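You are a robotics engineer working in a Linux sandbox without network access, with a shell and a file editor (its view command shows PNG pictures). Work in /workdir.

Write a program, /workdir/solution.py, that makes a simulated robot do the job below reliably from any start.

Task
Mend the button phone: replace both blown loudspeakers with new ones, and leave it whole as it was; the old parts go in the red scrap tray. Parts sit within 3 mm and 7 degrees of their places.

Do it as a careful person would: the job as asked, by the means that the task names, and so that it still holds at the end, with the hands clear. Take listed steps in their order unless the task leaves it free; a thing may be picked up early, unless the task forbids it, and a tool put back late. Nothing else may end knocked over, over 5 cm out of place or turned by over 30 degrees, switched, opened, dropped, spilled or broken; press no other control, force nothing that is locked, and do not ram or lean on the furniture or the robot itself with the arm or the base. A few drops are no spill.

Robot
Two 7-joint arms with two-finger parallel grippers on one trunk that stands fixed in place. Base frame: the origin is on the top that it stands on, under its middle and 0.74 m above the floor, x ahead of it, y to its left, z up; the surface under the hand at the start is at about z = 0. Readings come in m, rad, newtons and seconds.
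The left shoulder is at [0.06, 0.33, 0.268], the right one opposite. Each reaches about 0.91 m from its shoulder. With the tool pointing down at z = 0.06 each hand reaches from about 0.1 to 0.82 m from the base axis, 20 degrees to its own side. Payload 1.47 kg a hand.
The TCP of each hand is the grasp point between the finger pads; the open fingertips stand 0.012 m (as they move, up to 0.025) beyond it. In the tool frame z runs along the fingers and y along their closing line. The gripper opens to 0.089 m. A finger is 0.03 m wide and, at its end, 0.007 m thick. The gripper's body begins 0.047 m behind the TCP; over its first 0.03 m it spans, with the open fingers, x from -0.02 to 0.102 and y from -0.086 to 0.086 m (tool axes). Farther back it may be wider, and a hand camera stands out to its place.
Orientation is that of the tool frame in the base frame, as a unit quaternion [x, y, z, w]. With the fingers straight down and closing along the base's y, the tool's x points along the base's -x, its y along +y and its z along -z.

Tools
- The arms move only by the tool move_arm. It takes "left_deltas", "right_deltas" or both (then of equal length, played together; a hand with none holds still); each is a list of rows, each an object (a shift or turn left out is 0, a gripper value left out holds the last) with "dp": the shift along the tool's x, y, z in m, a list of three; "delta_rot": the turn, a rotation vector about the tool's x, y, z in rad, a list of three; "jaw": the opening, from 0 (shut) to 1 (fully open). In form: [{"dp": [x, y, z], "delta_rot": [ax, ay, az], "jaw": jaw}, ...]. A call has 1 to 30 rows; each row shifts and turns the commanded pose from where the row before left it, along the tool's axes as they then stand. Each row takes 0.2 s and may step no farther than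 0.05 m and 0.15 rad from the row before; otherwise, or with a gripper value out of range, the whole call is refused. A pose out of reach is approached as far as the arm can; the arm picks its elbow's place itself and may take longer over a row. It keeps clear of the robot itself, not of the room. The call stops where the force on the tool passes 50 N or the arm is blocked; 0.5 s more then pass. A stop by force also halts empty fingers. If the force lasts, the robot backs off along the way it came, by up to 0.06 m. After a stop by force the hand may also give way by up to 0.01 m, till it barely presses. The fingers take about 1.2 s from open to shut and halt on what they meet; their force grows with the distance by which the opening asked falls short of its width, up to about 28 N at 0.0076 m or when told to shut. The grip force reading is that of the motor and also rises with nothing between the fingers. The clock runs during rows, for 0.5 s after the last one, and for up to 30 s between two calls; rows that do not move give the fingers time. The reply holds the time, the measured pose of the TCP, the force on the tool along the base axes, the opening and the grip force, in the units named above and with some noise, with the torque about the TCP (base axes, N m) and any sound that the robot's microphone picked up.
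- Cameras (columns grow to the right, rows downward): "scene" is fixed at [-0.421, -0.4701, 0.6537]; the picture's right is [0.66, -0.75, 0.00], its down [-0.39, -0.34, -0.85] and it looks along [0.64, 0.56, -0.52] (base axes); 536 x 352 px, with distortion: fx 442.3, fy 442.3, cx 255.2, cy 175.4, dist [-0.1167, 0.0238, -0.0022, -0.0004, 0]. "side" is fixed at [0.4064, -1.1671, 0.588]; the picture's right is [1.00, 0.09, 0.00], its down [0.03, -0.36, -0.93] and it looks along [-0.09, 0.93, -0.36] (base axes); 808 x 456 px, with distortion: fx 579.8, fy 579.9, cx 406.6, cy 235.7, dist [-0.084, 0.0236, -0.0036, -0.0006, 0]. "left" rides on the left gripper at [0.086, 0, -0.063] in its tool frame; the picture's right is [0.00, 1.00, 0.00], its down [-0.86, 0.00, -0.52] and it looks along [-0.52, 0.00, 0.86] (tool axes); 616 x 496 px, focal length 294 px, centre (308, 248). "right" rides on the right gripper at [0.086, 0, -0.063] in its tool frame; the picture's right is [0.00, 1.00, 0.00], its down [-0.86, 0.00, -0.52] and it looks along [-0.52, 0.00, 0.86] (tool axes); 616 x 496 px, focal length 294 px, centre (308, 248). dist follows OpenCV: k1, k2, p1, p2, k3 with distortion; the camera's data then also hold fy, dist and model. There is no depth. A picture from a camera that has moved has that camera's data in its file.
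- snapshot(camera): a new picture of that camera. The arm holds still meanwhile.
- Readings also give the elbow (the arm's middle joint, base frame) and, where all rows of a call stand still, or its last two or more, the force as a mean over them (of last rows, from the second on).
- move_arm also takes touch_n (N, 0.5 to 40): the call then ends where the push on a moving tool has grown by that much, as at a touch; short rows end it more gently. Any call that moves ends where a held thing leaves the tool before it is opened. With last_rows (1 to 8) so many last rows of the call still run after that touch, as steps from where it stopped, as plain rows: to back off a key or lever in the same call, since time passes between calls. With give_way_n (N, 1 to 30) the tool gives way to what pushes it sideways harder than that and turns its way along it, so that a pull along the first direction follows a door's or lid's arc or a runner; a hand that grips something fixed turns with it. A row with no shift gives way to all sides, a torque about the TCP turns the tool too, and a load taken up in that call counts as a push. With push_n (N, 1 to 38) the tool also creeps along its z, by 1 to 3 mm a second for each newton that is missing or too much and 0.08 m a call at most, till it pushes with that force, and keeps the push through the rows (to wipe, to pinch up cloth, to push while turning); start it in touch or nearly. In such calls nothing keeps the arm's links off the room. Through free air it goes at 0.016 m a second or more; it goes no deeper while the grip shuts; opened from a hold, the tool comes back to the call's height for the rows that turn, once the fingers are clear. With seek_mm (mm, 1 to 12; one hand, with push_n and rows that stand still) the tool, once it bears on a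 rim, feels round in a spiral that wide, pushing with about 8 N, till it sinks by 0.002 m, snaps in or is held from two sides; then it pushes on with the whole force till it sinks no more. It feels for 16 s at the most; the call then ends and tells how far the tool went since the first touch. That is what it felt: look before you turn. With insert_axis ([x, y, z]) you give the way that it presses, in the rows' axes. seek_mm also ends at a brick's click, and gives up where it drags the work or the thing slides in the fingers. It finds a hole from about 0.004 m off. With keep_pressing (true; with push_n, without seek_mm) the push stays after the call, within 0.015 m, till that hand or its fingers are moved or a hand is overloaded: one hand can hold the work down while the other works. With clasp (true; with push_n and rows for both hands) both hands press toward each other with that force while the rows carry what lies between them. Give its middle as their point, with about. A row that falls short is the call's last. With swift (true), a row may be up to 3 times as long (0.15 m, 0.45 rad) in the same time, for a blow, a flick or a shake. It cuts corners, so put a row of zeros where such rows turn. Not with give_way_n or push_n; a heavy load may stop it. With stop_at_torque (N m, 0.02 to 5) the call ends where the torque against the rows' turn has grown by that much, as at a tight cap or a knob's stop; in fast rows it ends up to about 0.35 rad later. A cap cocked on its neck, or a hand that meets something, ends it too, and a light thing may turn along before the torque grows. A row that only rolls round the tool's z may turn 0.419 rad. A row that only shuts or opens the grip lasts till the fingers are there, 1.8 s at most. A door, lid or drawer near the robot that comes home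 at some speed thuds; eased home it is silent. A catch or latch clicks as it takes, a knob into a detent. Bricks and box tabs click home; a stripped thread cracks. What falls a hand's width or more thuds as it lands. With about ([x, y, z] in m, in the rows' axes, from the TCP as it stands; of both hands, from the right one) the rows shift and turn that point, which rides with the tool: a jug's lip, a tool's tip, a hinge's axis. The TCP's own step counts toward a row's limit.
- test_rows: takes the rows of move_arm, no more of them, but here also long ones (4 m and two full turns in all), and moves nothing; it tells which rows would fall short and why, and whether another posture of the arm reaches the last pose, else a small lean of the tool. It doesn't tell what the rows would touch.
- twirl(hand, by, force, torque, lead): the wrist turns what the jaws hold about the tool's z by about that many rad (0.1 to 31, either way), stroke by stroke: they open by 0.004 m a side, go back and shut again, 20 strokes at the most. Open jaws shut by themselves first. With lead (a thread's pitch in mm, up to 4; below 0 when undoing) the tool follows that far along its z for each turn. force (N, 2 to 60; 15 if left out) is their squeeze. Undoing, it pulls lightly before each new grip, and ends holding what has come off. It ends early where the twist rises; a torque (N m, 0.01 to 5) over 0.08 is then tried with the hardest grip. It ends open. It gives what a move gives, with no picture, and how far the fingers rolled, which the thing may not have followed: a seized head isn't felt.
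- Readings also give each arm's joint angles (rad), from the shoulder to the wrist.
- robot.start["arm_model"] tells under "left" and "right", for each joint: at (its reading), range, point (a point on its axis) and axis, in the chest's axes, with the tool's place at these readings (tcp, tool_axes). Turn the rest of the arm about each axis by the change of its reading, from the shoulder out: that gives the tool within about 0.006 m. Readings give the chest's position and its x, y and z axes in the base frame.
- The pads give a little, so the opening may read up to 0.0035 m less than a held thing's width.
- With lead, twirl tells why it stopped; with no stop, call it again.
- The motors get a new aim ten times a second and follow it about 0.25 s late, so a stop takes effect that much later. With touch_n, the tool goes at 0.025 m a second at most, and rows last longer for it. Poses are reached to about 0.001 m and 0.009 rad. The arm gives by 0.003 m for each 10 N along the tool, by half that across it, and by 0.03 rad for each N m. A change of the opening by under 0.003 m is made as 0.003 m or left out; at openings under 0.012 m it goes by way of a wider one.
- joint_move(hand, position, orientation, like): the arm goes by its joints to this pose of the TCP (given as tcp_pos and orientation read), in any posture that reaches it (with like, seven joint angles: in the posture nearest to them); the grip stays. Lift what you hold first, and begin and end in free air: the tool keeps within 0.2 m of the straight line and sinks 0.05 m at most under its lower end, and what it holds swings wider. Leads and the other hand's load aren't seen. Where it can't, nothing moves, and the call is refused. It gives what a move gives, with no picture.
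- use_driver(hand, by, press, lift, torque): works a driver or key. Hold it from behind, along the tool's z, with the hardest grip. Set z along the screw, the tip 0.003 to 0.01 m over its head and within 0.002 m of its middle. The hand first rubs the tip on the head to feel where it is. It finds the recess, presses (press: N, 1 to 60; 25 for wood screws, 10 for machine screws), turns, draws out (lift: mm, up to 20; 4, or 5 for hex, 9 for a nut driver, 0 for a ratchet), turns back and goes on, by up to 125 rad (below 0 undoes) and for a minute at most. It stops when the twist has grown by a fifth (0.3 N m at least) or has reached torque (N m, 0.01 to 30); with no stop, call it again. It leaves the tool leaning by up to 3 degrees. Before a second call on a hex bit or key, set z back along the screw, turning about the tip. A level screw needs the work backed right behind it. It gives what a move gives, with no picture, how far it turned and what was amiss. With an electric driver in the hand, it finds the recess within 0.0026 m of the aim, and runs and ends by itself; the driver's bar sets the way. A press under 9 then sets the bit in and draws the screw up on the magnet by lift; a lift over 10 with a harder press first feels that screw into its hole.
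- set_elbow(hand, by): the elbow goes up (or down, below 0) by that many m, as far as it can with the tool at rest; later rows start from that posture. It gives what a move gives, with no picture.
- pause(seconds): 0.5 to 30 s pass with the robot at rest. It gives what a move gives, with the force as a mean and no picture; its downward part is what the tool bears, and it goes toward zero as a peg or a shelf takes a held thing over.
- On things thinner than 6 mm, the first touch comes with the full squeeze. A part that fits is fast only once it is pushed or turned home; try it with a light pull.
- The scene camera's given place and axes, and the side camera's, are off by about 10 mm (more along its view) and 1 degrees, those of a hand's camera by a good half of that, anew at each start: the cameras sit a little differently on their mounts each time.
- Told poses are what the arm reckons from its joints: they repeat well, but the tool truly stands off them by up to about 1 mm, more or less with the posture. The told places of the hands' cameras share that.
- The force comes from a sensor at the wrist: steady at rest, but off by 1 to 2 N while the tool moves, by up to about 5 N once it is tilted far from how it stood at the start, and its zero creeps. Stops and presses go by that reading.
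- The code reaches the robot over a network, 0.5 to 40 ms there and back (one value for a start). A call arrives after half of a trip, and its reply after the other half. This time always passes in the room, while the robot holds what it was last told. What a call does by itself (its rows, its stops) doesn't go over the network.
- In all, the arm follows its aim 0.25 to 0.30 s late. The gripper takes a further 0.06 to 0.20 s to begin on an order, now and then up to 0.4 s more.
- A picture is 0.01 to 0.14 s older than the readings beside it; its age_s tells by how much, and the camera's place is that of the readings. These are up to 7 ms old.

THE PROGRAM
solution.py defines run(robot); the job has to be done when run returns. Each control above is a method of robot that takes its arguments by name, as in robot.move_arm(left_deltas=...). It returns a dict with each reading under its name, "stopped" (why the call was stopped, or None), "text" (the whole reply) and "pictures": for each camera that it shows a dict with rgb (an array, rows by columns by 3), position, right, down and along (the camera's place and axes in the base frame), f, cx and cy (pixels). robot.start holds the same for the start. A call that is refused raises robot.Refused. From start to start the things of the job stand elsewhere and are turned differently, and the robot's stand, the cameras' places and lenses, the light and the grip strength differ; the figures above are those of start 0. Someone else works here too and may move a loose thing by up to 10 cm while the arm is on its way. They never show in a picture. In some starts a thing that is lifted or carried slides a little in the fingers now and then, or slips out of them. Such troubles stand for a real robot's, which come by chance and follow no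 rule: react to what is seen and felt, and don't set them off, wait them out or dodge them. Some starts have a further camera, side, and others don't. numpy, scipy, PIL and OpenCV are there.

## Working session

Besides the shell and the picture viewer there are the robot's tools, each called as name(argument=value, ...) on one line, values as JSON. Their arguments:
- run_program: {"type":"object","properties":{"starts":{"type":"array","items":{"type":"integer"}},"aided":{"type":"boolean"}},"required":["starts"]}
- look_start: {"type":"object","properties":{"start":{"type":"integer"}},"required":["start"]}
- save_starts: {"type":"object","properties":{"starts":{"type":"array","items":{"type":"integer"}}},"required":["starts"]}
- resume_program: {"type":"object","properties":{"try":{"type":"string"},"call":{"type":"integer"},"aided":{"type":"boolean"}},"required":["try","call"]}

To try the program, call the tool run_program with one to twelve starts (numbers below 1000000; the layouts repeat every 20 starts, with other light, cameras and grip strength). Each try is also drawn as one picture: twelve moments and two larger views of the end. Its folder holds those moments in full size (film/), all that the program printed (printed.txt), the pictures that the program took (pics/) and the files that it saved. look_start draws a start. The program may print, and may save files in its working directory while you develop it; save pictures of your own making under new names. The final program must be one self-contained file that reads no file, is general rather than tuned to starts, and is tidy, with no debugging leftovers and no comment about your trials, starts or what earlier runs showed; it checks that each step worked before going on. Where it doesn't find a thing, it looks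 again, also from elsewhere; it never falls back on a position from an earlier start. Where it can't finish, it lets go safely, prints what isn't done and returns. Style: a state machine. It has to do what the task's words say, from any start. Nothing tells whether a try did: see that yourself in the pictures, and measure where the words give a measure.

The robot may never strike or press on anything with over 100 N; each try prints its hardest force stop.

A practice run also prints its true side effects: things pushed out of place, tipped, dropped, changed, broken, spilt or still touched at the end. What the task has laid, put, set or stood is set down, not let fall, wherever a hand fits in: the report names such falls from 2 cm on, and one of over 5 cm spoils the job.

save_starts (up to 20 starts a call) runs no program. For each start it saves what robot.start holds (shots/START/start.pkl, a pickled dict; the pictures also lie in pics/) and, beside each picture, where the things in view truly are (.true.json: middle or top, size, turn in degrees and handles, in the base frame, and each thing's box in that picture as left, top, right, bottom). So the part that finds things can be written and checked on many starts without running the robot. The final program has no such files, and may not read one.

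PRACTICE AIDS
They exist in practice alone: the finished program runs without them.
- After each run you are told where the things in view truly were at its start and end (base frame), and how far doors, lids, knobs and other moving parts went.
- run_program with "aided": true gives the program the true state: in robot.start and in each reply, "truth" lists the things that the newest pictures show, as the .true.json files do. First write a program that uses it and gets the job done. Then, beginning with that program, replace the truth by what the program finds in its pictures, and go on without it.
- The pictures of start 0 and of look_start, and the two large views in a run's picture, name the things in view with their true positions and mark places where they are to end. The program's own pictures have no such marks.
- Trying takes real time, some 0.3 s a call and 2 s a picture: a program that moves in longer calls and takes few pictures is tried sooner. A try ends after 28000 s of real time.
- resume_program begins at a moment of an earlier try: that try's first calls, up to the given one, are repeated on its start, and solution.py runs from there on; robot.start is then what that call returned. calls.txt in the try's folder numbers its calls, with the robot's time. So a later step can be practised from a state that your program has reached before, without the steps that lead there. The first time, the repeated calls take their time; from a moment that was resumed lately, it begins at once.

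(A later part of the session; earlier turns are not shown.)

```bash
cd /workdir; sed -n 1,480p src/g_job.py
```

```text
# ---------------------------------------------------------------- the job

ASIDE, SCRAP, HOME, CHECK = "lay aside", "scrap", "fit", "check"
HOVER = 0.105                   # height of the TCP at which the fingers are above all parts
CARRY = 0.048                   # height of the underside of a carried part
CLOSED_TOP, TRAY_FLOOR, TRAY_WALL = 0.0457, 0.004, 0.004
GROUNDS = (0, 0.008, 0.016, 0.028, 0.042)   # bench, spares board, jig, circuit board, inner cover
LOOKOUTS = ((0.29, 0.18), (0.38, 0.05), (0.24, 0.02), (0.36, 0.32))     # on either side
LOOKOUT_HEIGHT = 0.45
BESIDE_JIG = 0.062              # from its axis, where a part comes to stand that rolls off the phone
PATIENCE = 11                   # troubles with one part before the job is given up
PRESSES = (24, 32, 40)          # forces with which a cover is pressed, one after the other
# A loudspeaker is gripped with this pitch of the tool, and this far off the middle of the fingers.
GRIP_STYLES = ((0, 0), (0, 0.008), (0, -0.008), (0.25, 0), (-0.25, 0))
FACE_DOWN_STYLES = ((-0.25, 0.006),)
TIPPING = 0.9                   # from below this tilt a loudspeaker falls onto its back
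PITCH_RANGE = (-0.4, 1.15)      # of the tool, within which the hand stays clear of the bench
# Offsets at which a part is offered to its place, the smallest first.
PROBES = 0.0008 * np.array(sorted(
    [(0, 0)] + [(x, y) for x in range(-3, 4) for y in range(-2, 3) if x * x + 2 * y * y < 10],
    key=lambda offset: np.hypot(offset[0], 1.2 * offset[1])))
# The ground under the fingertips when they stand open around a loudspeaker.
FINGERPRINTS = np.vstack([rectangle((-0.016, 0.016), span, 0.002)
                          for span in ((0.017, 0.027), (-0.027, -0.017))])
DETOURS = [distance * toward(bearing)
           for distance in (0.04, 0.08) for bearing in np.radians(np.arange(0, 360, 45))]


@dataclass(frozen=True)
class Kind:
    """How a kind of part is gripped and fitted."""
    model: Model
    sunk: float             # its top in the phone, below the top of the closed phone
    bite: float             # how far the fingertips reach below its top
    rim: float              # how much too high it may stand when it misses its place
    slack: float            # how much too high it may stand when it has found its place
    handles: tuple = (0,)   # where along its length it can be gripped, the best first
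    catch: float = None     # where it is pressed to snap in, below its top
    back: Model = None      # how it looks when it has fallen on its face


COVER = Kind(BACK_COVER, sunk=0.0, bite=0.011, rim=0.011, slack=0.003,
             handles=(0, 0.035, -0.035), catch=0.0, back=BACK_COVER_BACK)
INNER = Kind(INNER_COVER, sunk=0.0036, bite=0.0085, rim=0.01, slack=0.0028,
             handles=(SEAT, -SEAT), catch=0.011, back=INNER_COVER_BACK)
CELL = Kind(BATTERY, sunk=0.0038, bite=0.007, rim=0.011, slack=0.0013,
            handles=(0, 0.015, -0.015), back=BATTERY_BACK)
NEW = Kind(NEW_SPEAKER, sunk=0.0077, bite=0.0058, rim=0.0031, slack=0.0011)
BLOWN = replace(NEW, model=BLOWN_SPEAKER)


@dataclass(eq=False)
class Part:
    name: str
    kind: Kind
    home: np.ndarray        # its place in the phone
    pose: np.ndarray        # where it was last seen or put
    troubles: int = 0
    face_down: bool = False     # its pose is then that of its back

    @property
    def model(self):
        return self.kind.back if self.face_down else self.kind.model

    @property
    def at_home(self):
        return gap(self.pose, self.home)[0] < 0.004

    @property
    def leans(self):
        """Whether a long part is rolled so far that no finger fits at its lower edge."""
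        return not self.model.round and abs(self.pose[2, 1]) > 0.3

    @property
    def footing(self):
        """The level pose on the ground under its middle."""
        middle, (foot, _) = self.model.middle(self.pose), self.model.foot_and_brink(self.pose)
        return flat(*middle[:2], foot, yaw_of(self.pose))

    def seated(self, slack):
        """Whether it lies in its place, at most slack too high at any point."""
        off = inverse(self.home) @ self.pose
        rise = off[2, 3] + max(tilt_of(off) - 0.01, 0) * self.model.length
        return np.linalg.norm(off[:2, 3]) < 0.0015 and rise < slack


@dataclass
class Step:
    goal: str
    part: Part
    arm: Arm
    failed: list = field(default_factory=list)      # grips that came to nothing
    stumbles: int = 0                               # places at which the part touched down too high


class Job:
    """The state machine.  Each state is a method that returns the next state."""

    def __init__(self, robot):
        self.robot = robot
        self.arms = [Arm(robot, "left"), Arm(robot, "right")]
        self.main = self.arm = None     # the arm that works on the phone; the one now at work
        self.phone = self.tray = self.bench = None
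        self.parts, self.steps, self.troubles = [], [], 0
        self.in_hand = None             # pose of the held part in the tool frame
        self.tried = []                 # places at which something was set down, or was to be
        self.view = None

    def run(self):
        state = self.survey
        while state:
            try:
                state = state()
            except (Trouble, self.robot.Refused) as trouble:
                print(f"trouble: {trouble}")
                state = self.after_trouble()

    @property
    def step(self):
        return self.steps[0]

    @property
    def part(self):
        return self.step.part

    # ------------------------------------------------------------ states

    def survey(self):
        """Finds the phone, the tray and the new loudspeakers from above."""
        self.arm, views, speakers = None, [], []
        for arm in self.arms:
            arm.rise(HIGH)
        for arm in sorted(self.arms, key=lambda arm: arm.sign * arm.aim[1, 3]):
            self.go_to_lookout(arm, LOOKOUTS[0])
        for lookout in LOOKOUTS:
            for arm in self.arms:
                if lookout != LOOKOUTS[0]:
                    self.take_over(arm)
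                    self.go_to_lookout(arm, lookout)
                for view in arm.looks_past_fingers():
                    views.append(view)
                    if self.phone is None:
                        self.phone = first(BACK_COVER.find(view, view.camera, 0.45, [CLOSED_TOP]))
                    if self.tray is None:
                        self.tray = first(TRAY.find(view, view.camera, 0.45, [TRAY.height]))
                    if len(speakers) < 2:
                        speakers = list(distinct(speakers + spare_speakers(view), 0.035))
            if self.phone is not None and self.tray is not None and len(speakers) >= 2:
                self.main = self.arms[0] if self.phone[1, 3] > 0 else self.arms[1]
                return partial(self.plan, views, speakers[:2])
        raise Trouble("the phone, the tray or a new loudspeaker is not to be seen")

    def plan(self, views, speakers):
        """Measures the phone, maps the bench, and lists the steps."""
        self.bench = Bench(views, self.phone)
        self.take_over(self.main)
        self.phone = self.calibrate(BACK_COVER, at_height(self.phone, CLOSED_TOP))
        self.bench = Bench(views, self.phone)       # anew, now that the camera is measured

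        def part(name, kind, along=0.0, pose=None):
            home = self.phone @ frame((along, 0, -kind.sunk))
            return Part(name, kind, home, home if pose is None else pose)

        layers = [part("back cover", COVER), part("battery", CELL), part("inner cover", INNER)]
        blown = [part("blown loudspeaker", BLOWN, along) for along in (SEAT, -SEAT)]
        new = [part("new loudspeaker", NEW, along, pose)
               for along, pose in zip((SEAT, -SEAT), speakers)]
        self.parts = layers + blown + new
        stages = (ASIDE, layers), (SCRAP, blown), (HOME, new + layers[::-1])
        self.steps = [Step(goal, part, self.main) for goal, parts in stages for part in parts]
        return self.locate

    def locate(self):
        """Looks at the part from close above, and seeks it if it has gone."""
        step, part = self.step, self.part
        self.take_over(step.arm)
        if part.troubles > 2:
            self.arm.swing(self.arm.handy)
        self.arm.unbend()
        for gauge in sorted(self.parts[:3], key=lambda gauge: self.arm.stretch(gauge.pose)):
            if not self.arm.calibrated and gauge is not part:
                with suppress(Trouble):
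                    self.calibrate(gauge.model, gauge.pose)
        for _ in range(5):
            above = first(pose for pose in self.grips() if self.can_grip(pose))
            if above is None:
                return self.change_hands
            expected = part.pose
            step.failed.append(above)
            self.hover(expected, heading_and_lean(above))
            seen = self.recognise(part, self.view)
            if seen is None:
                if not self.seek(part):
                    return self.grope
                continue
            step.failed.pop()
            part.pose = seen
            if part.face_down and step.goal != ASIDE:
                self.steps.insert(0, Step(ASIDE, part, self.arm))
                raise Trouble(f"the {part.name} lies face down")
            if self.goal_is_met():
                return self.next_step
            if step.goal == CHECK:
                step.goal = HOME
                raise Trouble(f"the {part.name} has been knocked out of its place")
            if apart(seen, expected) < 0.025 and seen[:3, 2] @ expected[:3, 2] > 0.95:
                return self.grip
        raise Trouble(f"the {part.name} is not where it seemed to be")

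    def change_hands(self):
        """Leaves to the other arm what this one cannot reach."""
        step, other = self.step, self.other(self.arm)
        if step.goal in (HOME, CHECK):
            self.steps.insert(0, Step(ASIDE, step.part, other))
        else:
            step.arm = other
            if self.in_hand is not None:
                self.steps.insert(0, Step(ASIDE, step.part, self.arm))
        raise Trouble(f"the {self.arm.side} hand cannot {step.goal} the {step.part.name}")

    def grope(self):
        """Feels beside the jig for a long part that is not to be seen: on edge it shows no marks."""
        part = self.part
        along, across, _ = apply(inverse(self.phone), part.pose[:3, 3])
        if part.model.round or not part.troubles or not within(self.phone, JIG, part.pose[:3, 3], 0.04):
            raise Trouble(f"the {part.name} is not to be seen")
        side = np.copysign(1, across)
        spot = at_height(self.phone, 0) @ frame((along, side * BESIDE_JIG, 0))
        part.pose, part.face_down = part.model.on_edge(spot, side), False
        self.step.failed.clear()
        return self.grip

    def push_clear(self):
        """Pushes a fallen part along by one end, to where the fingers get room beside it."""
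        part, arm = self.part, self.arm
        push = first(poses for poses in self.pushes() if all(map(self.can_grip, poses)))
        if push is None:
            return self.change_hands
        start, shift = push[0], (push[1] - push[0])[:3, 3]
        arm.travel(*self.route(at_height(start, HOVER)), opening=0, rest=3)
        arm.lower_elbow()
        if arm.feel(start, force=4, step=0.003):
            arm.move(shifted(arm.aim, 0.002 * UP))
        self.step.failed.clear()
        arm.feel(shifted(arm.aim, shift), force=8, step=0.003)
        arm.move(shifted(arm.aim, -0.1 * shift))
        part.pose = shifted(part.pose, 0.9 * shift)
        raise Trouble(f"the {part.name} had to be pushed clear")

    def grip(self):
        """Takes the part and lifts it."""
        part, arm = self.part, self.arm
        hemmed_in = len(self.step.failed) >= (1 if part.leans else 2)
        if hemmed_in and not part.model.round and not self.over_phone(part.pose):
            return self.push_clear
        grip = first(pose for pose in self.grips(self.view) if self.can_grip(pose))
        if grip is None:
            return self.change_hands
        if part.troubles:
            arm.lower_elbow()
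        self.step.failed.append(grip)
        above = at_height(grip, max(HOVER, grip[2, 3] + 0.03))
        near = shifted(grip, (part.kind.bite + 0.014) * UP)
        arm.move(above, above if part.troubles else near, opening=part.model.width + 0.012)
        if arm.feel(grip, force=4, step=0.003):
            least_bite = -0.002 if part.kind is BLOWN or tilt_of(part.pose) > 0.2 else 0.0015
            if part.kind.bite - (arm.pose[2, 3] - grip[2, 3]) < least_bite:
                raise Trouble(f"the fingers met something beside the {part.name}")
            arm.move(shifted(arm.aim, 0.001 * UP))
        arm.set_opening(0)
        if not self.fingers_on(part):
            arm.set_opening(part.model.width + 0.012)
            raise Trouble(f"the fingers missed the {part.name}")
        self.step.failed.pop()
        if part.leans:      # the fingers have stood it up
            side = np.copysign(1, part.pose[2, 1] if part.face_down else -part.pose[2, 1])
            part.pose, part.face_down = part.model.on_edge(part.footing, side), False
            self.in_hand = inverse(arm.pose) @ part.pose
        else:
            self.in_hand = self.centred(part, inverse(arm.pose) @ part.pose)
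        arm.move(shifted(arm.aim, 0.016 * UP), step=0.004)
        self.lift()
        return self.deliver

    def deliver(self):
        return {ASIDE: self.lay_aside, SCRAP: self.scrap, HOME: self.insert}[self.step.goal]

    def lay_aside(self):
        part = self.part
        self.arm.unbend()
        place = first(pose for pose in self.free_places()
                      if (not part.face_down or self.way_to_turn(pose)) and self.can_put(pose))
        if place is None:
            raise Trouble(f"there is no room for the {part.name}")
        self.carry(place)
        self.look_at_grip()
        state = self.locate if part.leans else self.turn_over if part.face_down else self.next_step
        self.set_down(place)
        return state

    def turn_over(self):
        """Turns a part that lies face down by two quarter turns; in between it stands on end."""
        part, arm = self.part, self.arm
        poses = self.way_to_turn(part.pose)
        if poses is None:
            raise Trouble(f"the {part.name} cannot be turned where it lies")
        arm.travel(*self.route(poses[0]), opening=part.model.width + 0.012)
        for start, end in (poses[:2], poses[2:]):
            arm.move(start, step=0.02)
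            arm.set_opening(0)
            self.in_hand = inverse(start) @ part.pose
            self.check_grip()
            arm.move(shifted(start, 0.04 * UP), shifted(end, 0.04 * UP), shifted(end, 0.005 * UP),
                     step=0.02)
            arm.feel(shifted(end, -0.006 * UP))
            self.check_grip()
            arm.set_opening(part.model.width + 0.012)
            part.pose, self.in_hand = end @ self.in_hand, None
        part.pose = self.fallen(part.pose)
        arm.rise(HOVER)
        return self.locate

    def scrap(self):
        """Sets the part down in the tray, and sees that it lies there."""
        self.arm.unbend()
        tray_is_found = False
        for _ in range(5):
            place = first(pose for pose in self.tray_places() if self.can_put(pose))
            if place is None:
                return self.change_hands
            if tray_is_found:
                self.set_down(place)
                if not lies_in_tray(self.arm.look(), place):
                    raise Trouble(f"the {self.part.name} does not lie in the tray")
                return self.next_step
            self.carry(place)
            tray_is_found = self.find_tray() < 0.02
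        raise Trouble("the tray is not where it seemed to be")

    def insert(self):
        """Lowers the part into its place by feel, and lets go."""
        part, arm = self.part, self.arm
        home = self.turned_for_reach(part.home) if part.model.round else part.home
        self.check_squareness()
        self.carry(home)
        for count, offset in enumerate(PROBES):
            if count % 6 == 0:
                self.look_at_grip()
                self.check_squareness()
                if part.model.round:
                    self.feel_depth(home)
            target = home @ frame((*offset, 0)) @ inverse(self.in_hand)
            clear = shifted(target, (part.kind.rim + 0.002) * UP)
            arm.move(clear, step=0.01)
            met = arm.feel(shifted(target, -0.004 * UP))
            self.check_grip()
            if met and (arm.pose @ self.in_hand)[2, 3] - home[2, 3] < part.kind.slack:
                part.pose = part.home
                self.let_go()
                return self.inspect if part.kind.catch is None else self.press
            arm.move(clear, step=0.01)
        raise Trouble(f"the {part.name} does not go into its place")

    def press(self):
        """Presses a cover in its middle with the fingertips till it snaps in."""
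        part, arm = self.part, self.arm
        if not self.lies_at_home(part.kind.slack):
            raise Trouble(f"the {part.name} lies askew on the phone")
        down = hand_pose(part.home[:3, 3], heading_and_lean(arm.aim)[0])
        down = shifted(down, (fingertip(0.02) - part.kind.catch) * UP)
        arm.move(shifted(down, 0.03 * UP), shifted(down, 0.007 * UP), opening=0.02, rest=3)
        for force in PRESSES:
            arm.feel(shifted(down, -0.02 * UP), force, step=0.0008)
            snapped = arm.heard("snap")
            if snapped:
                break
        with suppress(Trouble):     # the relief of the fingers can be mistaken for a slip
            arm.move(shifted(down, 0.02 * UP), step=0.01)
        return self.inspect if snapped else partial(self.inspect, slack=0.0006)

    def inspect(self, slack=0.0015):
        if not self.lies_at_home(slack):
            raise Trouble(f"the {self.part.name} is not home")
        return self.next_step

    def next_step(self):
        step = self.steps.pop(0)
        print(f"done: {step.goal} the {step.part.name}")
        return self.locate if self.steps else self.withdraw

    def after_trouble(self):
        counter = self.part if self.steps else self
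        counter.troubles += 1
        if counter.troubles > PATIENCE:
            return self.give_up
        return self.recover if self.steps else self.survey

    def recover(self):
        """Takes the step up again.

        A part that did not get into its place is first laid aside to be gripped
        anew, and the loose parts that it may have knocked are checked.
        """
        part = self.part
        if self.in_hand is not None:
            part.pose = self.arm.pose @ self.in_hand
            if self.step.goal == HOME:
                beneath = {INNER: NEW, COVER: CELL}.get(part.kind)
                self.steps[:0] = [Step(ASIDE, part, self.arm)] + [
                    Step(CHECK, other, self.arm) for other in self.parts if other.kind is beneath]
            if self.fingers_on(part):
                self.lift()
                return self.deliver
            self.in_hand = None
            part.pose = self.fallen(part.pose)
        self.arm.rise(HOVER)
        return self.locate

    def give_up(self):
        """Tells what is left, and sets down what is held."""
        for step in self.steps:
            print(f"NOT DONE: {step.goal} the {step.part.name}")
        if not self.steps:
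            print("NOT DONE: the phone was not opened")
        if self.in_hand is not None:
            with suppress(Trouble, self.robot.Refused):
                self.arm.feel(self.raised(self.arm.aim, -0.005), step=0.002)
            with suppress(Trouble, self.robot.Refused):
                self.let_go()
        return self.withdraw

    def withdraw(self):
        with suppress(Trouble, self.robot.Refused):
            if self.arm:
                self.arm.rise(0.25)
        return None

    # ------------------------------------------------------------ moving about

    def other(self, arm):
        return self.arms[arm is self.arms[0]]

    def go_to_lookout(self, arm, lookout):
        arm.swing(overlook(lookout[0], arm.sign * lookout[1], LOOKOUT_HEIGHT))

    def take_over(self, arm):
        """Gives this arm the bench; the other one waits high up on its own side."""
        if arm is self.arm:
            return
        idle = self.other(arm)
        busy = [pose for pose in (self.phone, self.tray) if pose is not None]
        for azimuth, radius in ((0, 0.3), (0.3, 0.35), (0.6, 0.38)):
            azimuth *= idle.sign
            spot = idle.shoulder + radius * toward(azimuth)[:2]
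            rest = hand_pose((*spot, HIGH), azimuth - idle.sign * 2.3)
            if all(apart(rest, pose) > 0.33 for pose in busy):
                break
        idle.swing(rest, shoulder=0.3)      # which turns its bulge away from the bench
        self.arm = arm
        arm.swing(arm.handy)

    def route(self, target):
        """The way to a pose: first up, then across, around or over tall things, then down."""
        height = max(self.arm.aim[2, 3], target[2, 3], HOVER if self.in_hand is None else 0)
        start, end = at_height(self.arm.aim, height), at_height(target, height)
        if height >= HIGH - 0.01:
            return start, end, target
        straight = self.arm.path([end], 0.04, 0.4)[0]
        ways = [[end]] + [[shifted(straight[len(straight) // 2], shift), end] for shift in DETOURS]
        way = first(way for give in (0.005, 0.015, 0.03)
                    for way in ways if self.is_clear(way, give))
        return start, *(way or [at_height(start, HIGH), at_height(end, HIGH)]), target

    def is_clear(self, way, give):
        """Whether the hand keeps off tall things and its shoulder about as well as at the ends."""
        poses = self.arm.path(way, 0.03, 0.3)[0]
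        rooms = ([self.bench.room_for_hand(pose) - 0.015 for pose in poses],
                 [self.arm.stretch(pose) - CRAMPED for pose in poses])
        return min(rooms[0]) > -0.04 and all(min(room) > min(room[0], room[-1], 0) - give
                                             for room in rooms)
```

```bash
cd /workdir; sed -n 481,970p src/g_job.py
```

```text
    def hover(self, pose, attitude):
        """Looks at a pose from close above, with this heading and lean of the tool."""
        above = hand_pose(pose[:3, 3], *attitude) @ frame((0, 0, -0.07))
        above = at_height(above, max(above[2, 3], 0.09))
        self.arm.travel(*self.route(above), opening=0.07, rest=1)
        self.view = self.arm.look()

    def holding_pose(self, place):
        """The tool's pose at which the held part stands at this place, or will tip over there."""
        model, held = self.part.model, self.in_hand
        if model.round:
            tool = hand_pose((0, 0, 0), yaw_of(place), (0, righting(held)[0], 0))
            tool = shifted(tool, place[:3, 3] - model.middle(tool @ held))
        elif self.part.leans:
            side = np.copysign(1, -self.part.pose[2, 1])
            tool = place @ frame((0, side * 0.45 * model.width, 0), (-side, 0, 0)) @ inverse(held)
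        elif lean_of(held) > 0.15:
            tool = levelled(place) @ inverse(levelled(UPSIDE_DOWN @ held)) @ UPSIDE_DOWN
        else:
            tool = levelled(place) @ inverse(held)
        return self.raised(tool, place[2, 3] - model.height)

    def raised(self, tool, height):
        """The tool's pose moved up or down till the part and the fingers end at this height."""
        model = self.part.model
        foot, _ = model.foot_and_brink(tool @ self.in_hand)
        corners = apply(tool, [(x, 0, fingertip(model.width)) for x in (-0.015, 0.015)])
        return shifted(tool, (height - min(foot, *corners[:, 2])) * UP)

    def lift(self):
        self.arm.move(self.raised(self.arm.aim, CARRY), step=0.03, rest=1)
        self.check_grip()

    def carry(self, place):
        above = self.raised(self.holding_pose(place), CARRY)
        self.arm.travel(*self.route(above), step=0.03, rest=1)
        if self.part.troubles:
            self.arm.lower_elbow()
        self.check_grip()

    def set_down(self, place):
        """Lowers the held part till it stands, and lets go.

        A part that touches down too high at several places hangs crooked, and is let settle.
        """
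        arm, target = self.arm, self.holding_pose(place)
        self.tried.append(place)
        self.carry(place)
        met = (arm.feel(shifted(target, 0.004 * UP), force=4, step=0.004)
               or arm.feel(shifted(target, -0.012 * UP)))
        self.check_grip()
        leeway = (0.01 if self.part.model.round else 0.005) + 0.008 * self.step.stumbles
        if not met or arm.pose[2, 3] - target[2, 3] > leeway:
            self.step.stumbles += 1
            raise Trouble(f"the {self.part.name} found no level ground to stand on")
        self.part.pose = place
        self.let_go()

    def let_go(self):
        self.arm.move(shifted(self.arm.aim, 0.0005 * UP))
        self.arm.set_opening(min(self.arm.opening + 0.012, FULL_OPENING))
        self.in_hand = None
        self.arm.rise(HOVER)

    # ------------------------------------------------------------ choosing poses

    def grips(self, view=None):
        """Tool poses for gripping the part, the most promising first."""
        part = self.part
        if part.leans:
            return self.pinches()
        if part.at_home and tilt_of(part.pose) < 0.15 or not part.model.round:
            return self.grips_across()
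        return self.grips_around(view)

    def pinches(self):
        """Upright grips on the brink of a part that leans; those far from the phone come first."""
        part, model = self.part, self.part.model
        height = model.foot_and_brink(part.pose)[1] - part.kind.bite - 0.011 + fingertip(model.width)
        grips = [at_height(part.footing, height) @ frame((handle, 0, 0)) @ UPSIDE_DOWN
                 for handle in (model.end, 0, -model.end)]
        for grip in sorted(grips, key=lambda grip: -apart(grip, self.phone)):
            yield from self.either_way(grip)

    def grips_across(self):
        """Grips across the part's width; the tool leans with it, or else less than it."""
        part, kind = self.part, self.part.kind
        tilted = tilt_of(part.pose) > 0.05
        pose = part.pose if tilted else levelled(part.pose)
        slope = turn_of(inverse(levelled(pose)) @ pose)
        for ease in (0, 0.5, 1) if tilted else (0,):
            depth = kind.bite + ease * abs(slope[0]) * part.model.width / 2
            for handle in np.roll(kind.handles, -len(self.step.failed)):
                grip = (pose @ frame((handle, 0, -depth), -ease * slope) @ UPSIDE_DOWN
                        @ frame((0, 0, -fingertip(part.model.width))))
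                if lean_of(grip) < 0.6:
                    yield from self.either_way(grip)

    def either_way(self, tool):
        """The tool's pose and its half turn; the one that twists the wrist less comes first."""
        return sorted((tool, tool @ HALF_TURN), key=lambda pose: abs(self.arm.twist(pose)))

    def grips_around(self, view):
        """Grips on a loudspeaker from all sides; one that leans is gripped as deep as can be."""
        part, tilt = self.part, tilt_of(self.part.pose)
        deeper = np.interp(tilt, (0.15, 0.4, 1.0, 1.4, np.pi), (0, 0.0045, 0.0045, 0.0025, 0))
        spot = part.model.middle(part.pose) - (part.kind.bite - part.model.height / 2 + deeper) * UP
        headings = np.arctan2(*part.pose[1::-1, 2]) + np.radians(np.arange(0, 360, 15))
        grips = [hand_pose(spot + 0.005 * abs(pitch) * UP, heading, (0, pitch, 0))
                 @ frame((offset, 0, -fingertip(part.model.width)))
                 for pitch, offset in (FACE_DOWN_STYLES if tilt > 2.2 else GRIP_STYLES)
                 for heading in headings]
        grips = [grip for grip in grips if abs(self.arm.twist(grip)) < WRIST_RANGE]
        return self.varied(sorted(grips, key=lambda grip: self.awkwardness(grip, view)))

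    def awkwardness(self, grip, view):
        """How badly a grip on a loudspeaker suits the arm, the things around it and its tilt."""
        part, arm = self.part, self.arm
        middle = part.model.middle(part.pose)
        tips = apply(grip, (0, 0, fingertip(part.model.width)))
        outward = (tips[:2] - arm.shoulder) @ (grip[:2, 3] - tips[:2]) > 0
        cost = 0.15 * abs(arm.twist(grip) - arm.twist(arm.aim))
        cost += (4 if outward else 8) * lean_of(grip) + 60 * np.linalg.norm(tips[:2] - middle[:2])
        cost += (max(0.02 - self.bench.room_for_hand(grip), 0) / 0.04) ** 2
        cost += 10 * self.comes_down_on_things(grip)
        cost += 20 * max(righting(inverse(grip) @ part.pose)[1] - TIPPING, 0)
        for distance, angle in (gap(grip, failed) for failed in self.step.failed):
            cost += (angle < 0.4) * (2 if distance < 0.006 else 1)
        if np.sin(tilt_of(part.pose)) > 0.2:
            toward_camera, toward_finger = grip[:3, :2].T @ part.pose[:3, 2]
            cost += 6 * abs(toward_finger) - (2 * toward_camera if view is None else 0)
        elif view is not None:
            foot = middle - part.model.height / 2 * UP
            prints = apply(flat(*tips[:2], foot[2], heading_and_lean(grip)[0]), FINGERPRINTS)
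            cost += 8 * np.sqrt(1 - on_same_ground(view, foot, prints).mean())
        return cost

    @staticmethod
    def varied(poses):
        """The first few poses that differ well from each other."""
        kept = []
        for pose in poses:
            if all(gap(pose, other)[1] > 0.6 or abs(pose[2, 0] - other[2, 0]) > 0.1
                   for other in kept):
                kept.append(pose)
        return kept[:16]

    def pushes(self):
        """Pushes along the part, as tool poses before and after; those over free ground first."""
        model, footing = self.part.model, at_height(self.part.footing, 0.003 + fingertip(0))
        rated, blocked = [], self.bench.points[~self.free_ground()]
        for end in (1, -1):
            start = footing @ frame((end * (model.length / 2 + 0.023), 0, 0)) @ UPSIDE_DOWN
            shift = -end * 0.085 * footing[:3, 0]
            landing = shifted(footing, shift)
            cost = within(landing, model.size, blocked).sum()
            cost += 3000 * max(CRAMPED - self.arm.stretch(landing), 0)
            rated += [(cost, (pose, shifted(pose, shift))) for pose in self.either_way(start)]
        return [poses for _, poses in sorted(rated, key=lambda pair: pair[0])]

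    def can_grip(self, grip):
        return self.bench.room_for_hand(grip) > -0.06 and self.arm.reaches(*self.route(grip))

    def can_put(self, place):
        target = self.holding_pose(place)
        return self.arm.reaches(*self.route(self.raised(target, CARRY)), target,
                                at_height(target, HOVER + 0.01))

    def quarter_turns(self, place):
        """Yields the ways to turn the part over here, as tool poses before and after each turn."""
        model, reach = self.part.model, self.part.model.end
        quarter = frame(turn=(0, -np.pi / 2, 0))
        for heading in (yaw_of(place), yaw_of(place) + np.pi):
            lying = flat(*place[:2, 3], model.height / 2, heading)
            standing = at_height(lying, model.length / 2) @ quarter
            corners = apply(at_height(lying, 0.0015), [(0.007 + x, 0, 0) for x in (reach, -reach)])
            start, end = (hand_pose(corner, heading, (0, pitch, 0))
                          @ frame((np.copysign(0.015, pitch), 0, -fingertip(model.width)))
                          for corner, pitch in zip(corners, PITCH_RANGE))
            wrist = end @ frame((0, 0, -0.27))
            if (self.arm.stretch(wrist) > 0.15 and abs(self.arm.twist(start)) < WRIST_RANGE
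                    and self.bench.room_for_forearm(self.arm.shoulder, wrist) > 0.1
                    and self.hand_fits(end) and self.hand_fits(start)):
                yield (start, standing @ inverse(lying) @ start,
                       standing @ inverse(lying @ quarter @ quarter) @ end, end)

    def way_to_turn(self, place):
        return first(poses for poses in self.quarter_turns(place)
                     if self.arm.reaches(*self.route(poses[0]), *poses[1:]))

    def turned_for_reach(self, place):
        """Of a place and its half turn, the one that suits the arm better."""
        def strain(pose):
            tool = self.holding_pose(pose)
            twist, cramp = abs(self.arm.twist(tool)), max(0.18 - self.arm.stretch(tool), 0)
            return twist > WRIST_RANGE, twist + 400 * cramp

        return min((place, place @ HALF_TURN), key=strain)

    def free_ground(self):
        """The cells of the bench that are bare, and clear of the tray and the other parts."""
        free = self.bench.bare.copy()
        for pose, thing in [(self.tray, TRAY)] + [(part.pose, part.model) for part in self.parts
                                                  if part is not self.part]:
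            free &= ~within(pose, thing.size, self.bench.points, 0.02 if thing.round else 0.01)
        return free

    def free_places(self):
        """Places on the bare bench for the held part, the handiest first."""
        model, bench, free = self.part.model, self.bench, self.free_ground()
        rated, handle = [], self.handle()
        users = [step.arm for step in self.steps if step.part is self.part]
        for turn in np.pi / 4 * np.arange(-2, 3):
            yaw = yaw_of(self.phone) + turn
            points = bench.places(model, handle, yaw, free)
            hand = apply(flat(0, 0, 0, yaw), (handle, 0, 0)) + points
            room = bench.room_at(hand)
            fair = (room > 0.09) & (hand[:, 0] > 0.05)
            for arm in self.arms:
                distance = np.linalg.norm(hand[:, :2] - arm.shoulder, axis=1)
                fair &= (distance > CRAMPED) & ((distance < 0.65) | (arm not in users))
            cost = np.linalg.norm(points[:, :2] - self.phone[:2, 3], axis=1) + 0.06 * abs(turn)
            halfway = (hand[:, :2] + self.phone[:2, 3]) / 2 - self.main.shoulder
            cost += 2 * np.maximum(CRAMPED - np.linalg.norm(halfway, axis=1), 0)
            cost += 1.5 * np.maximum(0.12 - room, 0)
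            for tried in self.tried:
                cost += 0.1 * (np.linalg.norm(points[:, :2] - tried[:2, 3], axis=1) < 0.05)
            rated += [(c, *point[:2], yaw) for c, point in zip(cost[fair], points[fair])]
        places = (flat(x, y, model.height, yaw) for _, x, y, yaw in sorted(rated))
        if model.round:
            places = map(self.turned_for_reach, places)
        if self.part.face_down:
            places = islice(places, 0, None, 15)
            places = (place for place in places if any(self.quarter_turns(place)))
        places = (place for place in places if self.hand_fits(self.holding_pose(place)))
        return sorted(islice(distinct(places, 0.04), 16),
                      key=lambda place: not self.is_clear([self.holding_pose(place)], 0.015))

    def hand_fits(self, tool):
        return self.bench.room_for_hand(tool) > 0.015 and not self.comes_down_on_things(tool)

    def comes_down_on_things(self, tool):
        """Whether a leaning hand, or the wrist behind it, would meet the phone or the tray."""
        points, margin = apply(tool, HAND), 0.1 * np.sin(lean_of(tool)) ** 2
        return any(within(pose, size, points[points[:, 2] < top + margin], margin / 2).any()
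                   for pose, size, top in ((self.phone, JIG, CLOSED_TOP),
                                           (self.tray, TRAY.size, TRAY.height)))

    def tray_places(self):
        """Places on the tray's floor for the held loudspeaker; near and roomy ones come first."""
        model, rated = self.part.model, []
        floor = at_height(self.tray, TRAY_FLOOR + model.height)
        walls = np.array(TRAY.size[:2]) / 2 - TRAY_WALL
        for x, y, turn in product(range(-4, 5), range(-3, 4), range(4)):
            place = self.turned_for_reach(floor @ flat(0.008 * x, 0.007 * y, 0, turn * np.pi / 4))
            tool = self.holding_pose(place)
            prints = apply(tool @ frame((0, 0, fingertip(model.width))), FINGERPRINTS)
            room = (walls - abs(apply(inverse(floor), prints)[:, :2])).min()
            for other in self.twins(self.part):
                from_fingers = np.linalg.norm(prints[:, :2] - other[:2, 3], axis=1).min()
                room = min(room, from_fingers - model.width / 2, apart(place, other) - model.width)
            cost = self.arm.stretch(place) + 0.01 * abs(self.arm.twist(tool))
            cost += 0.05 * sum(apart(place, tried) < 0.01 for tried in self.tried)
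            if room > 0.005:
                rated.append((cost + 10 * max(0.012 - room, 0), place))
        return [place for _, place in sorted(rated, key=lambda pair: pair[0])][:100]

    # ------------------------------------------------------------ looking and feeling

    def calibrate(self, model, spot):
        """Measures how the camera sits on the hand by views of a level part; returns its pose."""
        arm, views, poses = self.arm, [], []
        heading = min((yaw_of(spot), yaw_of(spot) + np.pi),
                      key=lambda heading: abs(wrap(heading - arm.azimuth(spot))))
        inward = np.copysign(1.1, wrap(heading - arm.azimuth(spot)))
        for along, roll, pitch in ((0, 0, 0), (0, inward, 0), (0, inward, 0.45), (0, -inward, 0),
                                   (0.03, 0, 0), (-0.03, 0, 0)):
            target = hand_pose(spot[:3, 3], heading + roll, (0, pitch, 0))
            target = target @ frame((along, 0, -0.075))
            if abs(arm.twist(target)) > WRIST_RANGE or not self.can_grip(target):
                continue
            arm.travel(*self.route(target), opening=FULL_OPENING, rest=1)
            view = arm.look()
            near = [flat(0, 0, 0, yaw_of(spot) + turn) for turn in (-0.07, 0, 0.07)]
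            heights = [spot[2, 3] + 0.007 * step for step in range(-2, 3)]
            pose = first(model.find(view, spot, 0.05, heights, near))
            if pose is not None:
                views.append(view)
                poses.append(pose)
                spot = flat(*pose[:2, 3], spot[2, 3], yaw_of(pose))
        if len(views) < 4:
            raise Trouble("the camera could not be measured")
        arm.calibrated = True
        return levelled(fit_mount(model, spot, views, poses))

    def recognise(self, part, view, span=0.13):
        """The part's pose if the view shows it within span of where it was, or None."""
        if part.kind is BLOWN and part.at_home and not part.troubles:
            return part.home
        model, from_afar = part.kind.model, view.camera[2, 3] > 0.25
        tops = [ground + model.height for ground in GROUNDS]
        found = [] if part.kind is BLOWN else model.confirm(view, [part.pose])
        found = found or model.find(view, part.pose, span, tops[::3] if from_afar else tops)
        if part.troubles and not model.round:
            found = model.find_leaning(view, part.pose) or found
        part.face_down = bool(part.kind.back and part.troubles and not found)
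        if part.face_down:
            found = [pose for pose in part.model.find(view, part.pose, 0.15, tops[:1])
                     if not self.over_jig(pose)]
        elif part.kind is BLOWN:
            found = [view.along_sight(pose, self.fallen(view.along_sight(pose, tops[3]))[2, 3])
                     for pose in found]
        elif part.kind is NEW:
            found = [view.settled(pose, tops) for pose in found
                     if not from_afar or amid_bench(view, pose) or self.over_jig(pose)]
            if part.troubles:
                tumbled = [pose for pose in TUMBLED_SPEAKER.find(view, part.pose, span)
                           if not self.over_jig(pose)]      # whose bolts look alike
                found = list(distinct(tumbled + found, 0.015))
        twins = self.twins(part)
        found = [pose for pose in found if self.bench.room_at(pose[None, :3, 3]) > 0
                 and all(apart(view.along_sight(pose, twin[2, 3]), twin) > 0.015 for twin in twins)]
        return min(found, key=lambda pose: apart(pose, part.pose), default=None)

    def twins(self, part):
        """The poses of the other parts of its kind."""
        return [other.pose for other in self.parts if other.kind is part.kind and other is not part]

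    def over_jig(self, pose):
        return any(within(self.phone, size, pose[:3, 3]) for size in JIG_PIECES)

    def over_phone(self, pose):
        return within(self.phone, BACK_COVER.size, pose[:3, 3])

    def fallen(self, pose):
        """Where the part would lie if it fell straight down from this pose."""
        ground = GROUNDS[3 if self.over_phone(pose) else 0]
        return at_height(levelled(pose), ground + self.part.model.height)

    def overviews(self):
        """Yields views from above: first from over the hand's place, then from the lookouts."""
        arm = self.arm
        for height in (0.2, 0.33):
            above = at_height(arm.aim, height)
            if arm.reaches(above):
                arm.move(above, rest=1)
                yield arm.look()
        for x, y in LOOKOUTS:
            for side in (1, -1):
                with suppress(self.robot.Refused):
                    self.go_to_lookout(arm, (x, side * min(y, 0.15)))
                    yield arm.look()

    def seek(self, part):
        """Looks for the part from farther off; returns whether it was seen."""
        for view in self.overviews():
            pose = self.recognise(part, view, 0.25 if part.kind is BLOWN else 0.6)
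            if pose is not None:
                part.pose = pose
                return True
        return False

    def find_tray(self):
        """Looks where the tray stands now, with what lies in it; returns how far it has shifted."""
        for view in chain([self.arm.look()], self.overviews()):
            pose = first(TRAY.find(view, self.tray, 0.15))
            if pose is not None:
                distance = apart(pose, self.tray)
                for part in self.parts:
                    if distance > 0.02 and within(self.tray, TRAY.size, part.pose[:3, 3]):
                        part.pose = shifted(part.pose, (pose - self.tray)[:3, 3])
                self.tray = pose
                return distance
        raise Trouble("the tray is not to be seen")

    def goal_is_met(self):
        """Whether the part, as it has just been seen, needs no handling in this step."""
        goal, part = self.step.goal, self.part
        if goal == SCRAP:
            return lies_in_tray(self.view, part.pose)
        if goal == ASIDE and self.arm is self.main and not part.face_down:
            return tilt_of(part.pose) < 0.05 and abs(part.pose[2, 3] - part.model.height) < 0.003
        return goal == CHECK and part.seated(0.0015)

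    def lies_at_home(self, slack):
        """Looks whether the part is seated in its place."""
        part = self.part
        self.hover(part.home, (heading_and_lean(self.arm.aim)[0], (0, 0, 0)))
        pose = first(part.model.confirm(self.view, [part.home]))
        if pose is not None:
            part.pose = self.view.settled(pose, [part.home[2, 3]]) if part.model.round else pose
        return pose is not None and part.seated(slack)

    def fingers_on(self, part):
        thinnest = part.model.height if part.kind is BLOWN or part.leans else part.model.width
        return thinnest - 0.004 < self.arm.opening < part.model.width + 0.004

    def check_grip(self):
        if not self.fingers_on(self.part):
            raise Trouble(f"the {self.part.name} has slipped out")

    def check_squareness(self):
        if lean_of(self.in_hand) > 0.15 or self.depth_of_bite() < 0.003:
            raise Trouble(f"the {self.part.name} sits badly between the fingers")

    @staticmethod
    def centred(part, in_hand):
        """The pose in the hand after the fingers have squared the part between them."""
        held = UPSIDE_DOWN @ in_hand
        pitch = np.arctan2(held[0, 2], held[2, 2])
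        turn = 0 if part.model.round or held[0, 0] > 0 else np.pi
        return UPSIDE_DOWN @ frame((held[0, 3], 0, held[2, 3]), (0, pitch, 0)) @ flat(0, 0, 0, turn)

    def handle(self):
        """Where along its length the held part is gripped."""
        return apply(inverse(self.in_hand), (0, 0, fingertip(self.arm.opening)))[0]

    def depth_of_bite(self):
        return fingertip(self.arm.opening) - apply(self.in_hand, (self.handle(), 0, 0))[2]

    def feel_depth(self, home):
        """Sets the held loudspeaker on the ring around its seat, which tells how deep it hangs."""
        arm = self.arm
        target = home @ frame((0, 0.003, self.part.kind.rim)) @ inverse(self.in_hand)
        arm.move(shifted(target, 0.004 * UP), step=0.01)
        met = arm.feel(shifted(target, -0.006 * UP))
        self.check_grip()
        if not met:
            raise Trouble(f"the {self.part.name} does not meet the ring around its seat")
        sight = (self.in_hand - arm.mount)[:3, 3]
        self.in_hand = shifted(self.in_hand, sight * (arm.pose - target)[2, 3] / sight[2])
        arm.move(shifted(arm.aim, 0.002 * UP))

    def look_at_grip(self):
        """Measures how the held part sits between the fingers."""
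        if isinstance(self.part.model, Plain) or lean_of(self.in_hand) > TIPPING:
            return
        model, view = self.part.model, self.arm.look()
        held = view.tool @ self.in_hand
        pose = first(model.confirm(view, [held], GRIPPED, shown=0.8))
        if pose is None:
            handle = frame((self.handle(), 0, 0))
            guesses = [held @ handle @ frame((x, 0, z), (0, pitch, 0)) @ inverse(handle)
                       for x in np.arange(-0.009, 0.01, 0.003) for z in (0, -0.003)
                       for pitch in (0, -0.15, 0.15)]
            pose = first(model.confirm(view, guesses, GRIPPED, shown=0.7))
        if pose is not None:
            self.in_hand = inverse(view.tool) @ pose


def righting(held):
    """The tool's pitch that tips a held loudspeaker toward its back, and the tilt then left."""
    tilt = np.arctan2(held[0, 2], -held[2, 2])
    if tilt < -2.2:
        tilt += 2 * np.pi
    pitch = np.clip(tilt - 0.7 * np.sign(tilt), *PITCH_RANGE) if abs(tilt) > TIPPING else 0
    return pitch, abs(tilt - pitch)


def on_same_ground(view, foot, points):
    """Whether the points lie on the bare patch on which a loudspeaker stands."""
    around = view.shows(bare_patches, foot + circle(0.024))
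    return view.shows(bare_patches, points) == 1 + np.bincount(around, minlength=2)[1:].argmax()


def lies_in_tray(view, pose):
    """Whether the view shows something at this pose, with the tray's red around it."""
    inside, around = (view.shows(is_red, apply(pose, circle(radius))).mean()
                      for radius in (0.004, 0.02))
    return inside < 0.7 and around > 0.5


def spare_speakers(view):
    """The new loudspeakers that a view from high above shows on the bench or the spares board."""
    poses = NEW_SPEAKER.find(view, view.camera, 0.45, [NEW_SPEAKER.height])
    return [view.along_sight(pose, NEW_SPEAKER.height + GROUNDS[1] / 2)
            for pose in poses if amid_bench(view, pose)]


def run(robot):
    Job(robot).run()
```

```bash
cd /workdir; cat dev_hooks.py; cat tmp/g1.py; cat sl2.sh sl3.sh; cat ed.py; cp -r src old/src_055
```

```text
# ---- development only
import pickle as _pk, time as _time
np.set_printoptions(suppress=True,linewidth=200,precision=1)
_n=[0]; _J=[None]; _T=[None]
_print=print
def print(*a):
    with open('log.txt','a') as f: _print(*a,file=f)
def _sh(p): return np.r_[p[:3,3]*1e3,np.degrees(turn_of(flat(0,0,0,-yaw_of(p))@p)[:2]),np.degrees(yaw_of(p))]
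def _look(self):
    r=self.robot.snapshot(camera=self.side); picture=r["pictures"][self.side]
    _n[0]+=1; J=_J[0]
    ok,buf=cv2.imencode('.png',np.asarray(picture['rgb'])[:,:,::-1])
    d={'pic':{k:v for k,v in picture.items() if k!='rgb'},'png':buf,'pose':self.pose,'mount':self.mount.copy(),'opening':self.opening,'side':self.side,'truth':r.get('truth'),
       'in_hand':J.in_hand,'part':J.steps[0].part.name if J.steps else None,'ppose':J.steps[0].part.pose if J.steps else None,'phone':J.phone}
    _pk.dump(d,open('v%03d.pkl'%_n[0],'wb'))
    tr=[(t['centre'],t['yaw'],t['tilt']) for t in r.get('truth') or [] if J.steps and J.part.name in t['name'] and 'centre' in t]
    print(f'      look v{_n[0]:03d}',tr or '')
    return View(picture,self.pose[:3,3],self.mount)
Arm.look=_look
_send=Arm.send
def _s(self,rows,**o):
    r=_send(self,rows,**o); t=self.reading['text']
    ex=[l[:160] for l in t.split('\n') if l.startswith('heard') or 'reach' in l]
    if r or ex or o: print('      ',self.reading['t'],o or '',(r or '').replace('the force on the tool changed by as much as was asked; the commanded pose now lies on the row\'s line, as far along as the tool got','touch').replace('stopped in ','')[:200],ex or '',self.pose[:3,3]*1e3,self.read('contact_force'),self.opening)
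    return r
Arm.send=_s
_reach=Arm.reaches
def _r(self,*t):
    ok=_reach(self,*t)
    if not ok: print('      no reach',self.side,t[-1][:3,3]*1e3,round(np.degrees(heading_and_lean(t[-1])[0])),round(lean_of(t[-1]),2))
    return ok
Arm.reaches=_r
_mv=Arm.move
def _m(self,*t,**k):
    try: return _mv(self,*t,**k)
    finally: _pos(self,'move')
def _pos(self,what):
    with open('posture.txt','a') as f: _print(f"{self.reading['t']:.1f}",self.side[0],what,np.round(self.pose[:3,3]*1e3).astype(int),'az',round(np.degrees(self.azimuth(self.pose))),'j',np.round(np.degrees(self.read('joint angles'))).astype(int),'elbow',np.round(np.array(self.read('elbow'))*1e3).astype(int),file=f)
Arm.move=_m
_tv=Arm.travel
def _t(self,*t,**k):
    if len(t)>3: print('      detour',[p[:3,3]*1e3 for p in t])
    return _tv(self,*t,**k)
Arm.travel=_t
_re=Arm.shift_elbow
def _t(self,by):
    rb=self.robot; arm=self
    class R:
        def __getattr__(s,n): return getattr(rb,n)
        def set_elbow(s,**kw):
            arm.reading=rb.set_elbow(**kw); _pos(arm,'elbow'); print('      set_elbow',kw['by'],arm.reading['t'],arm.reading['stopped'],_sh(inverse(arm.aim)@arm.pose)); return arm.reading
    self.robot=R()
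    try: return _re(self,by)
    finally: self.robot=rb
Arm.shift_elbow=_t
def _wrap(name,after=None):
    f=getattr(Job,name)
    def g(self,*a,**k):
        _J[0]=self
        if after is None: print(f"{(self.arm or self.arms[0]).reading['t']:.0f}s {name}",self.part.name if self.steps else '',self.arm.side if self.arm else '')
        r=f(self,*a,**k)
        if after: print('   ',name,after(self,r,*a))
        return r
    setattr(Job,name,g)
for _k in 'survey plan locate change_hands grope push_clear grip lay_aside turn_over scrap insert press inspect recover give_up withdraw seek'.split(): _wrap(_k)
_wrap('calibrate',lambda s,r,*a:(_sh(r),_sh(inverse(CAMERA_MOUNT)@s.arm.mount)))
_wrap('recognise',lambda s,r,*a:None if r is None else (_sh(r),'home' if s.part.at_home else '',_sh(inverse(s.part.home)@r) if s.part.at_home else ''))
_wrap('look_at_grip',lambda s,r,*a:_sh(UPSIDE_DOWN@s.in_hand))
_wrap('find_tray',lambda s,r,*a:_sh(s.tray))
_wrap('lies_at_home',lambda s,r,*a:(r,_sh(inverse(s.part.home)@s.part.pose)))
_wrap('set_down',lambda s,r,*a:_sh(a[0]))
_cg=Job.check_grip
def _c(self):
    if self.arm.reading['stopped'] and self.step.goal==HOME: print('       off home',_sh(inverse(self.part.home)@self.arm.pose@self.in_hand))
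    _cg(self)
Job.check_grip=_c
_ns=Job.next_step
def _next(self):
    r=_ns(self); n=[0]
    st={k:v for k,v in self.__dict__.items() if k not in('robot','arms','main','arm','parts','steps','bench','view','survey')}
    st['arms']=[{k:v for k,v in a.__dict__.items() if k not in('robot','reading')} for a in self.arms]
    ix=lambda a:self.arms.index(a)
    st['main'],st['arm']=ix(self.main),ix(self.arm)
    st['parts']=[dict(p.__dict__,kind=[k for k in 'COVER INNER CELL NEW BLOWN'.split() if globals()[k] is p.kind][0]) for p in self.parts]
    st['steps']=[(s.goal,self.parts.index(s.part),ix(s.arm)) for s in self.steps]
    st['bench']={k:v for k,v in self.bench.__dict__.items() if k not in ('views','points')}
    _pk.dump(st,open('state%04d.pkl'%(10*self.arm.reading['t']),'wb'))
    return r
Job.next_step=_next
def _restore(J,f):
    st=_pk.load(open(f,'rb'))
    for a,d in zip(J.arms,st.pop('arms')): a.__dict__.update(d)
    J.main,J.arm=J.arms[st.pop('main')],J.arms[st.pop('arm')]
    J.parts=[Part(**dict(p,kind=globals()[p['kind']])) for p in st.pop('parts')]
    J.steps=[Step(g,J.parts[p],J.arms[a]) for g,p,a in st.pop('steps')]
    J.bench=Bench.__new__(Bench); J.bench.__dict__.update(st.pop('bench'))
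    J.bench.points=np.dstack([np.dstack(np.indices(Bench.SHAPE))*Bench.CELL+Bench.CORNER,np.zeros(Bench.SHAPE)])
    J.__dict__.update(st); J.survey=J.locate
RESUME=None
def run(robot):
    J=Job(robot); t0=_time.time()
    if RESUME: _restore(J,RESUME)
    try: J.run()
    finally:
        L=open('log.txt').read().split('\n')
        _print(f"real {_time.time()-t0:.0f}s; done {sum(l.startswith('done') for l in L)};",[l[:90] for l in L if l.startswith(('trouble','NOT'))][:12])
_wrap('feel_depth',lambda s,r,*a:_sh(UPSIDE_DOWN@s.in_hand))
import pickle,sys,numpy as np,glob,re
src=open('/workdir/solution.py').read(); exec(src); import builtins; print=builtins.print
def load(f):
    d=pickle.load(open(f,'rb')); p=dict(d['pic']); p['rgb']=cv2.imdecode(d['png'],1)[:,:,::-1]
    v=View(p,d['pose'][:3,3],d['mount'].copy()); v.d=d; return v
class R: start=pickle.load(open('/workdir/shots/16/start.pkl','rb'))
def job(run,t):
    fs=[f for f in sorted(glob.glob(f'/workdir/runs/{run}/state*.pkl'),key=lambda f:int(f.split('state')[-1][:-4])) if int(f.split('state')[-1][:-4])<=t*10]
    J=Job(R); _restore(J,fs[-1]); _J[0]=J; return J
#!/bin/sh
# sl2.sh RUN FROM_PATTERN [lines]: short log without looks and with repeated "no reach" folded
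sed -n "/$2/,\$p" runs/$1/log.txt | grep -v "touch_n\|set_elbow" | sed -e 's/array(//g; s/loudspeaker//; s/  */ /g; s/\[ /[/g; s/np.True_/T/; s/np.False_/F/' | cut -c1-${4:-150} | awk '/no reach/{n++; if(n<2)print; next}{if(n>1)print "   ... " n; n=0; print}' | head -${3:-80}
#!/bin/sh
# sl3.sh RUN FROM [n]: compact log of drops
sed -n "/$2/,\$p" runs/$1/log.txt | grep -E 'DROP|trouble|recognise|push_|grope|done|look v|touch|set_down|turn_over' | grep -v "NOT DONE\|recognise None" | sed "s/array//g; s/  */ /g; s/{'touch_n': /T/; s/(left hand)//; s/(right hand)//; s/, '', '')//; s/\[ /[/g" | cut -c1-110 | awk '/look v/{k=$0; sub(/.*look v[0-9]* /,"",k); if(k==p)next; p=k}{print}' | head -${3:-40}
def sub(f,a,b,n=1):
    f='/workdir/'+f; s=open(f).read(); assert s.count(a)>=1,(f,a); assert n==0 or s.count(a)==n,(f,a,s.count(a)); open(f,'w').write(s.replace(a,b))
def between(f,a,b,new):
    f='/workdir/'+f; s=open(f).read(); i=s.index(a); j=s.index(b,i) if b else len(s); open(f,'w').write(s[:i]+new+s[j:])
A,B,C,D,E,F,G=('src/'+n for n in 'a_geom.py b_view.py c_fit.py d_models.py e_arm.py f_bench.py g_job.py'.split())
```

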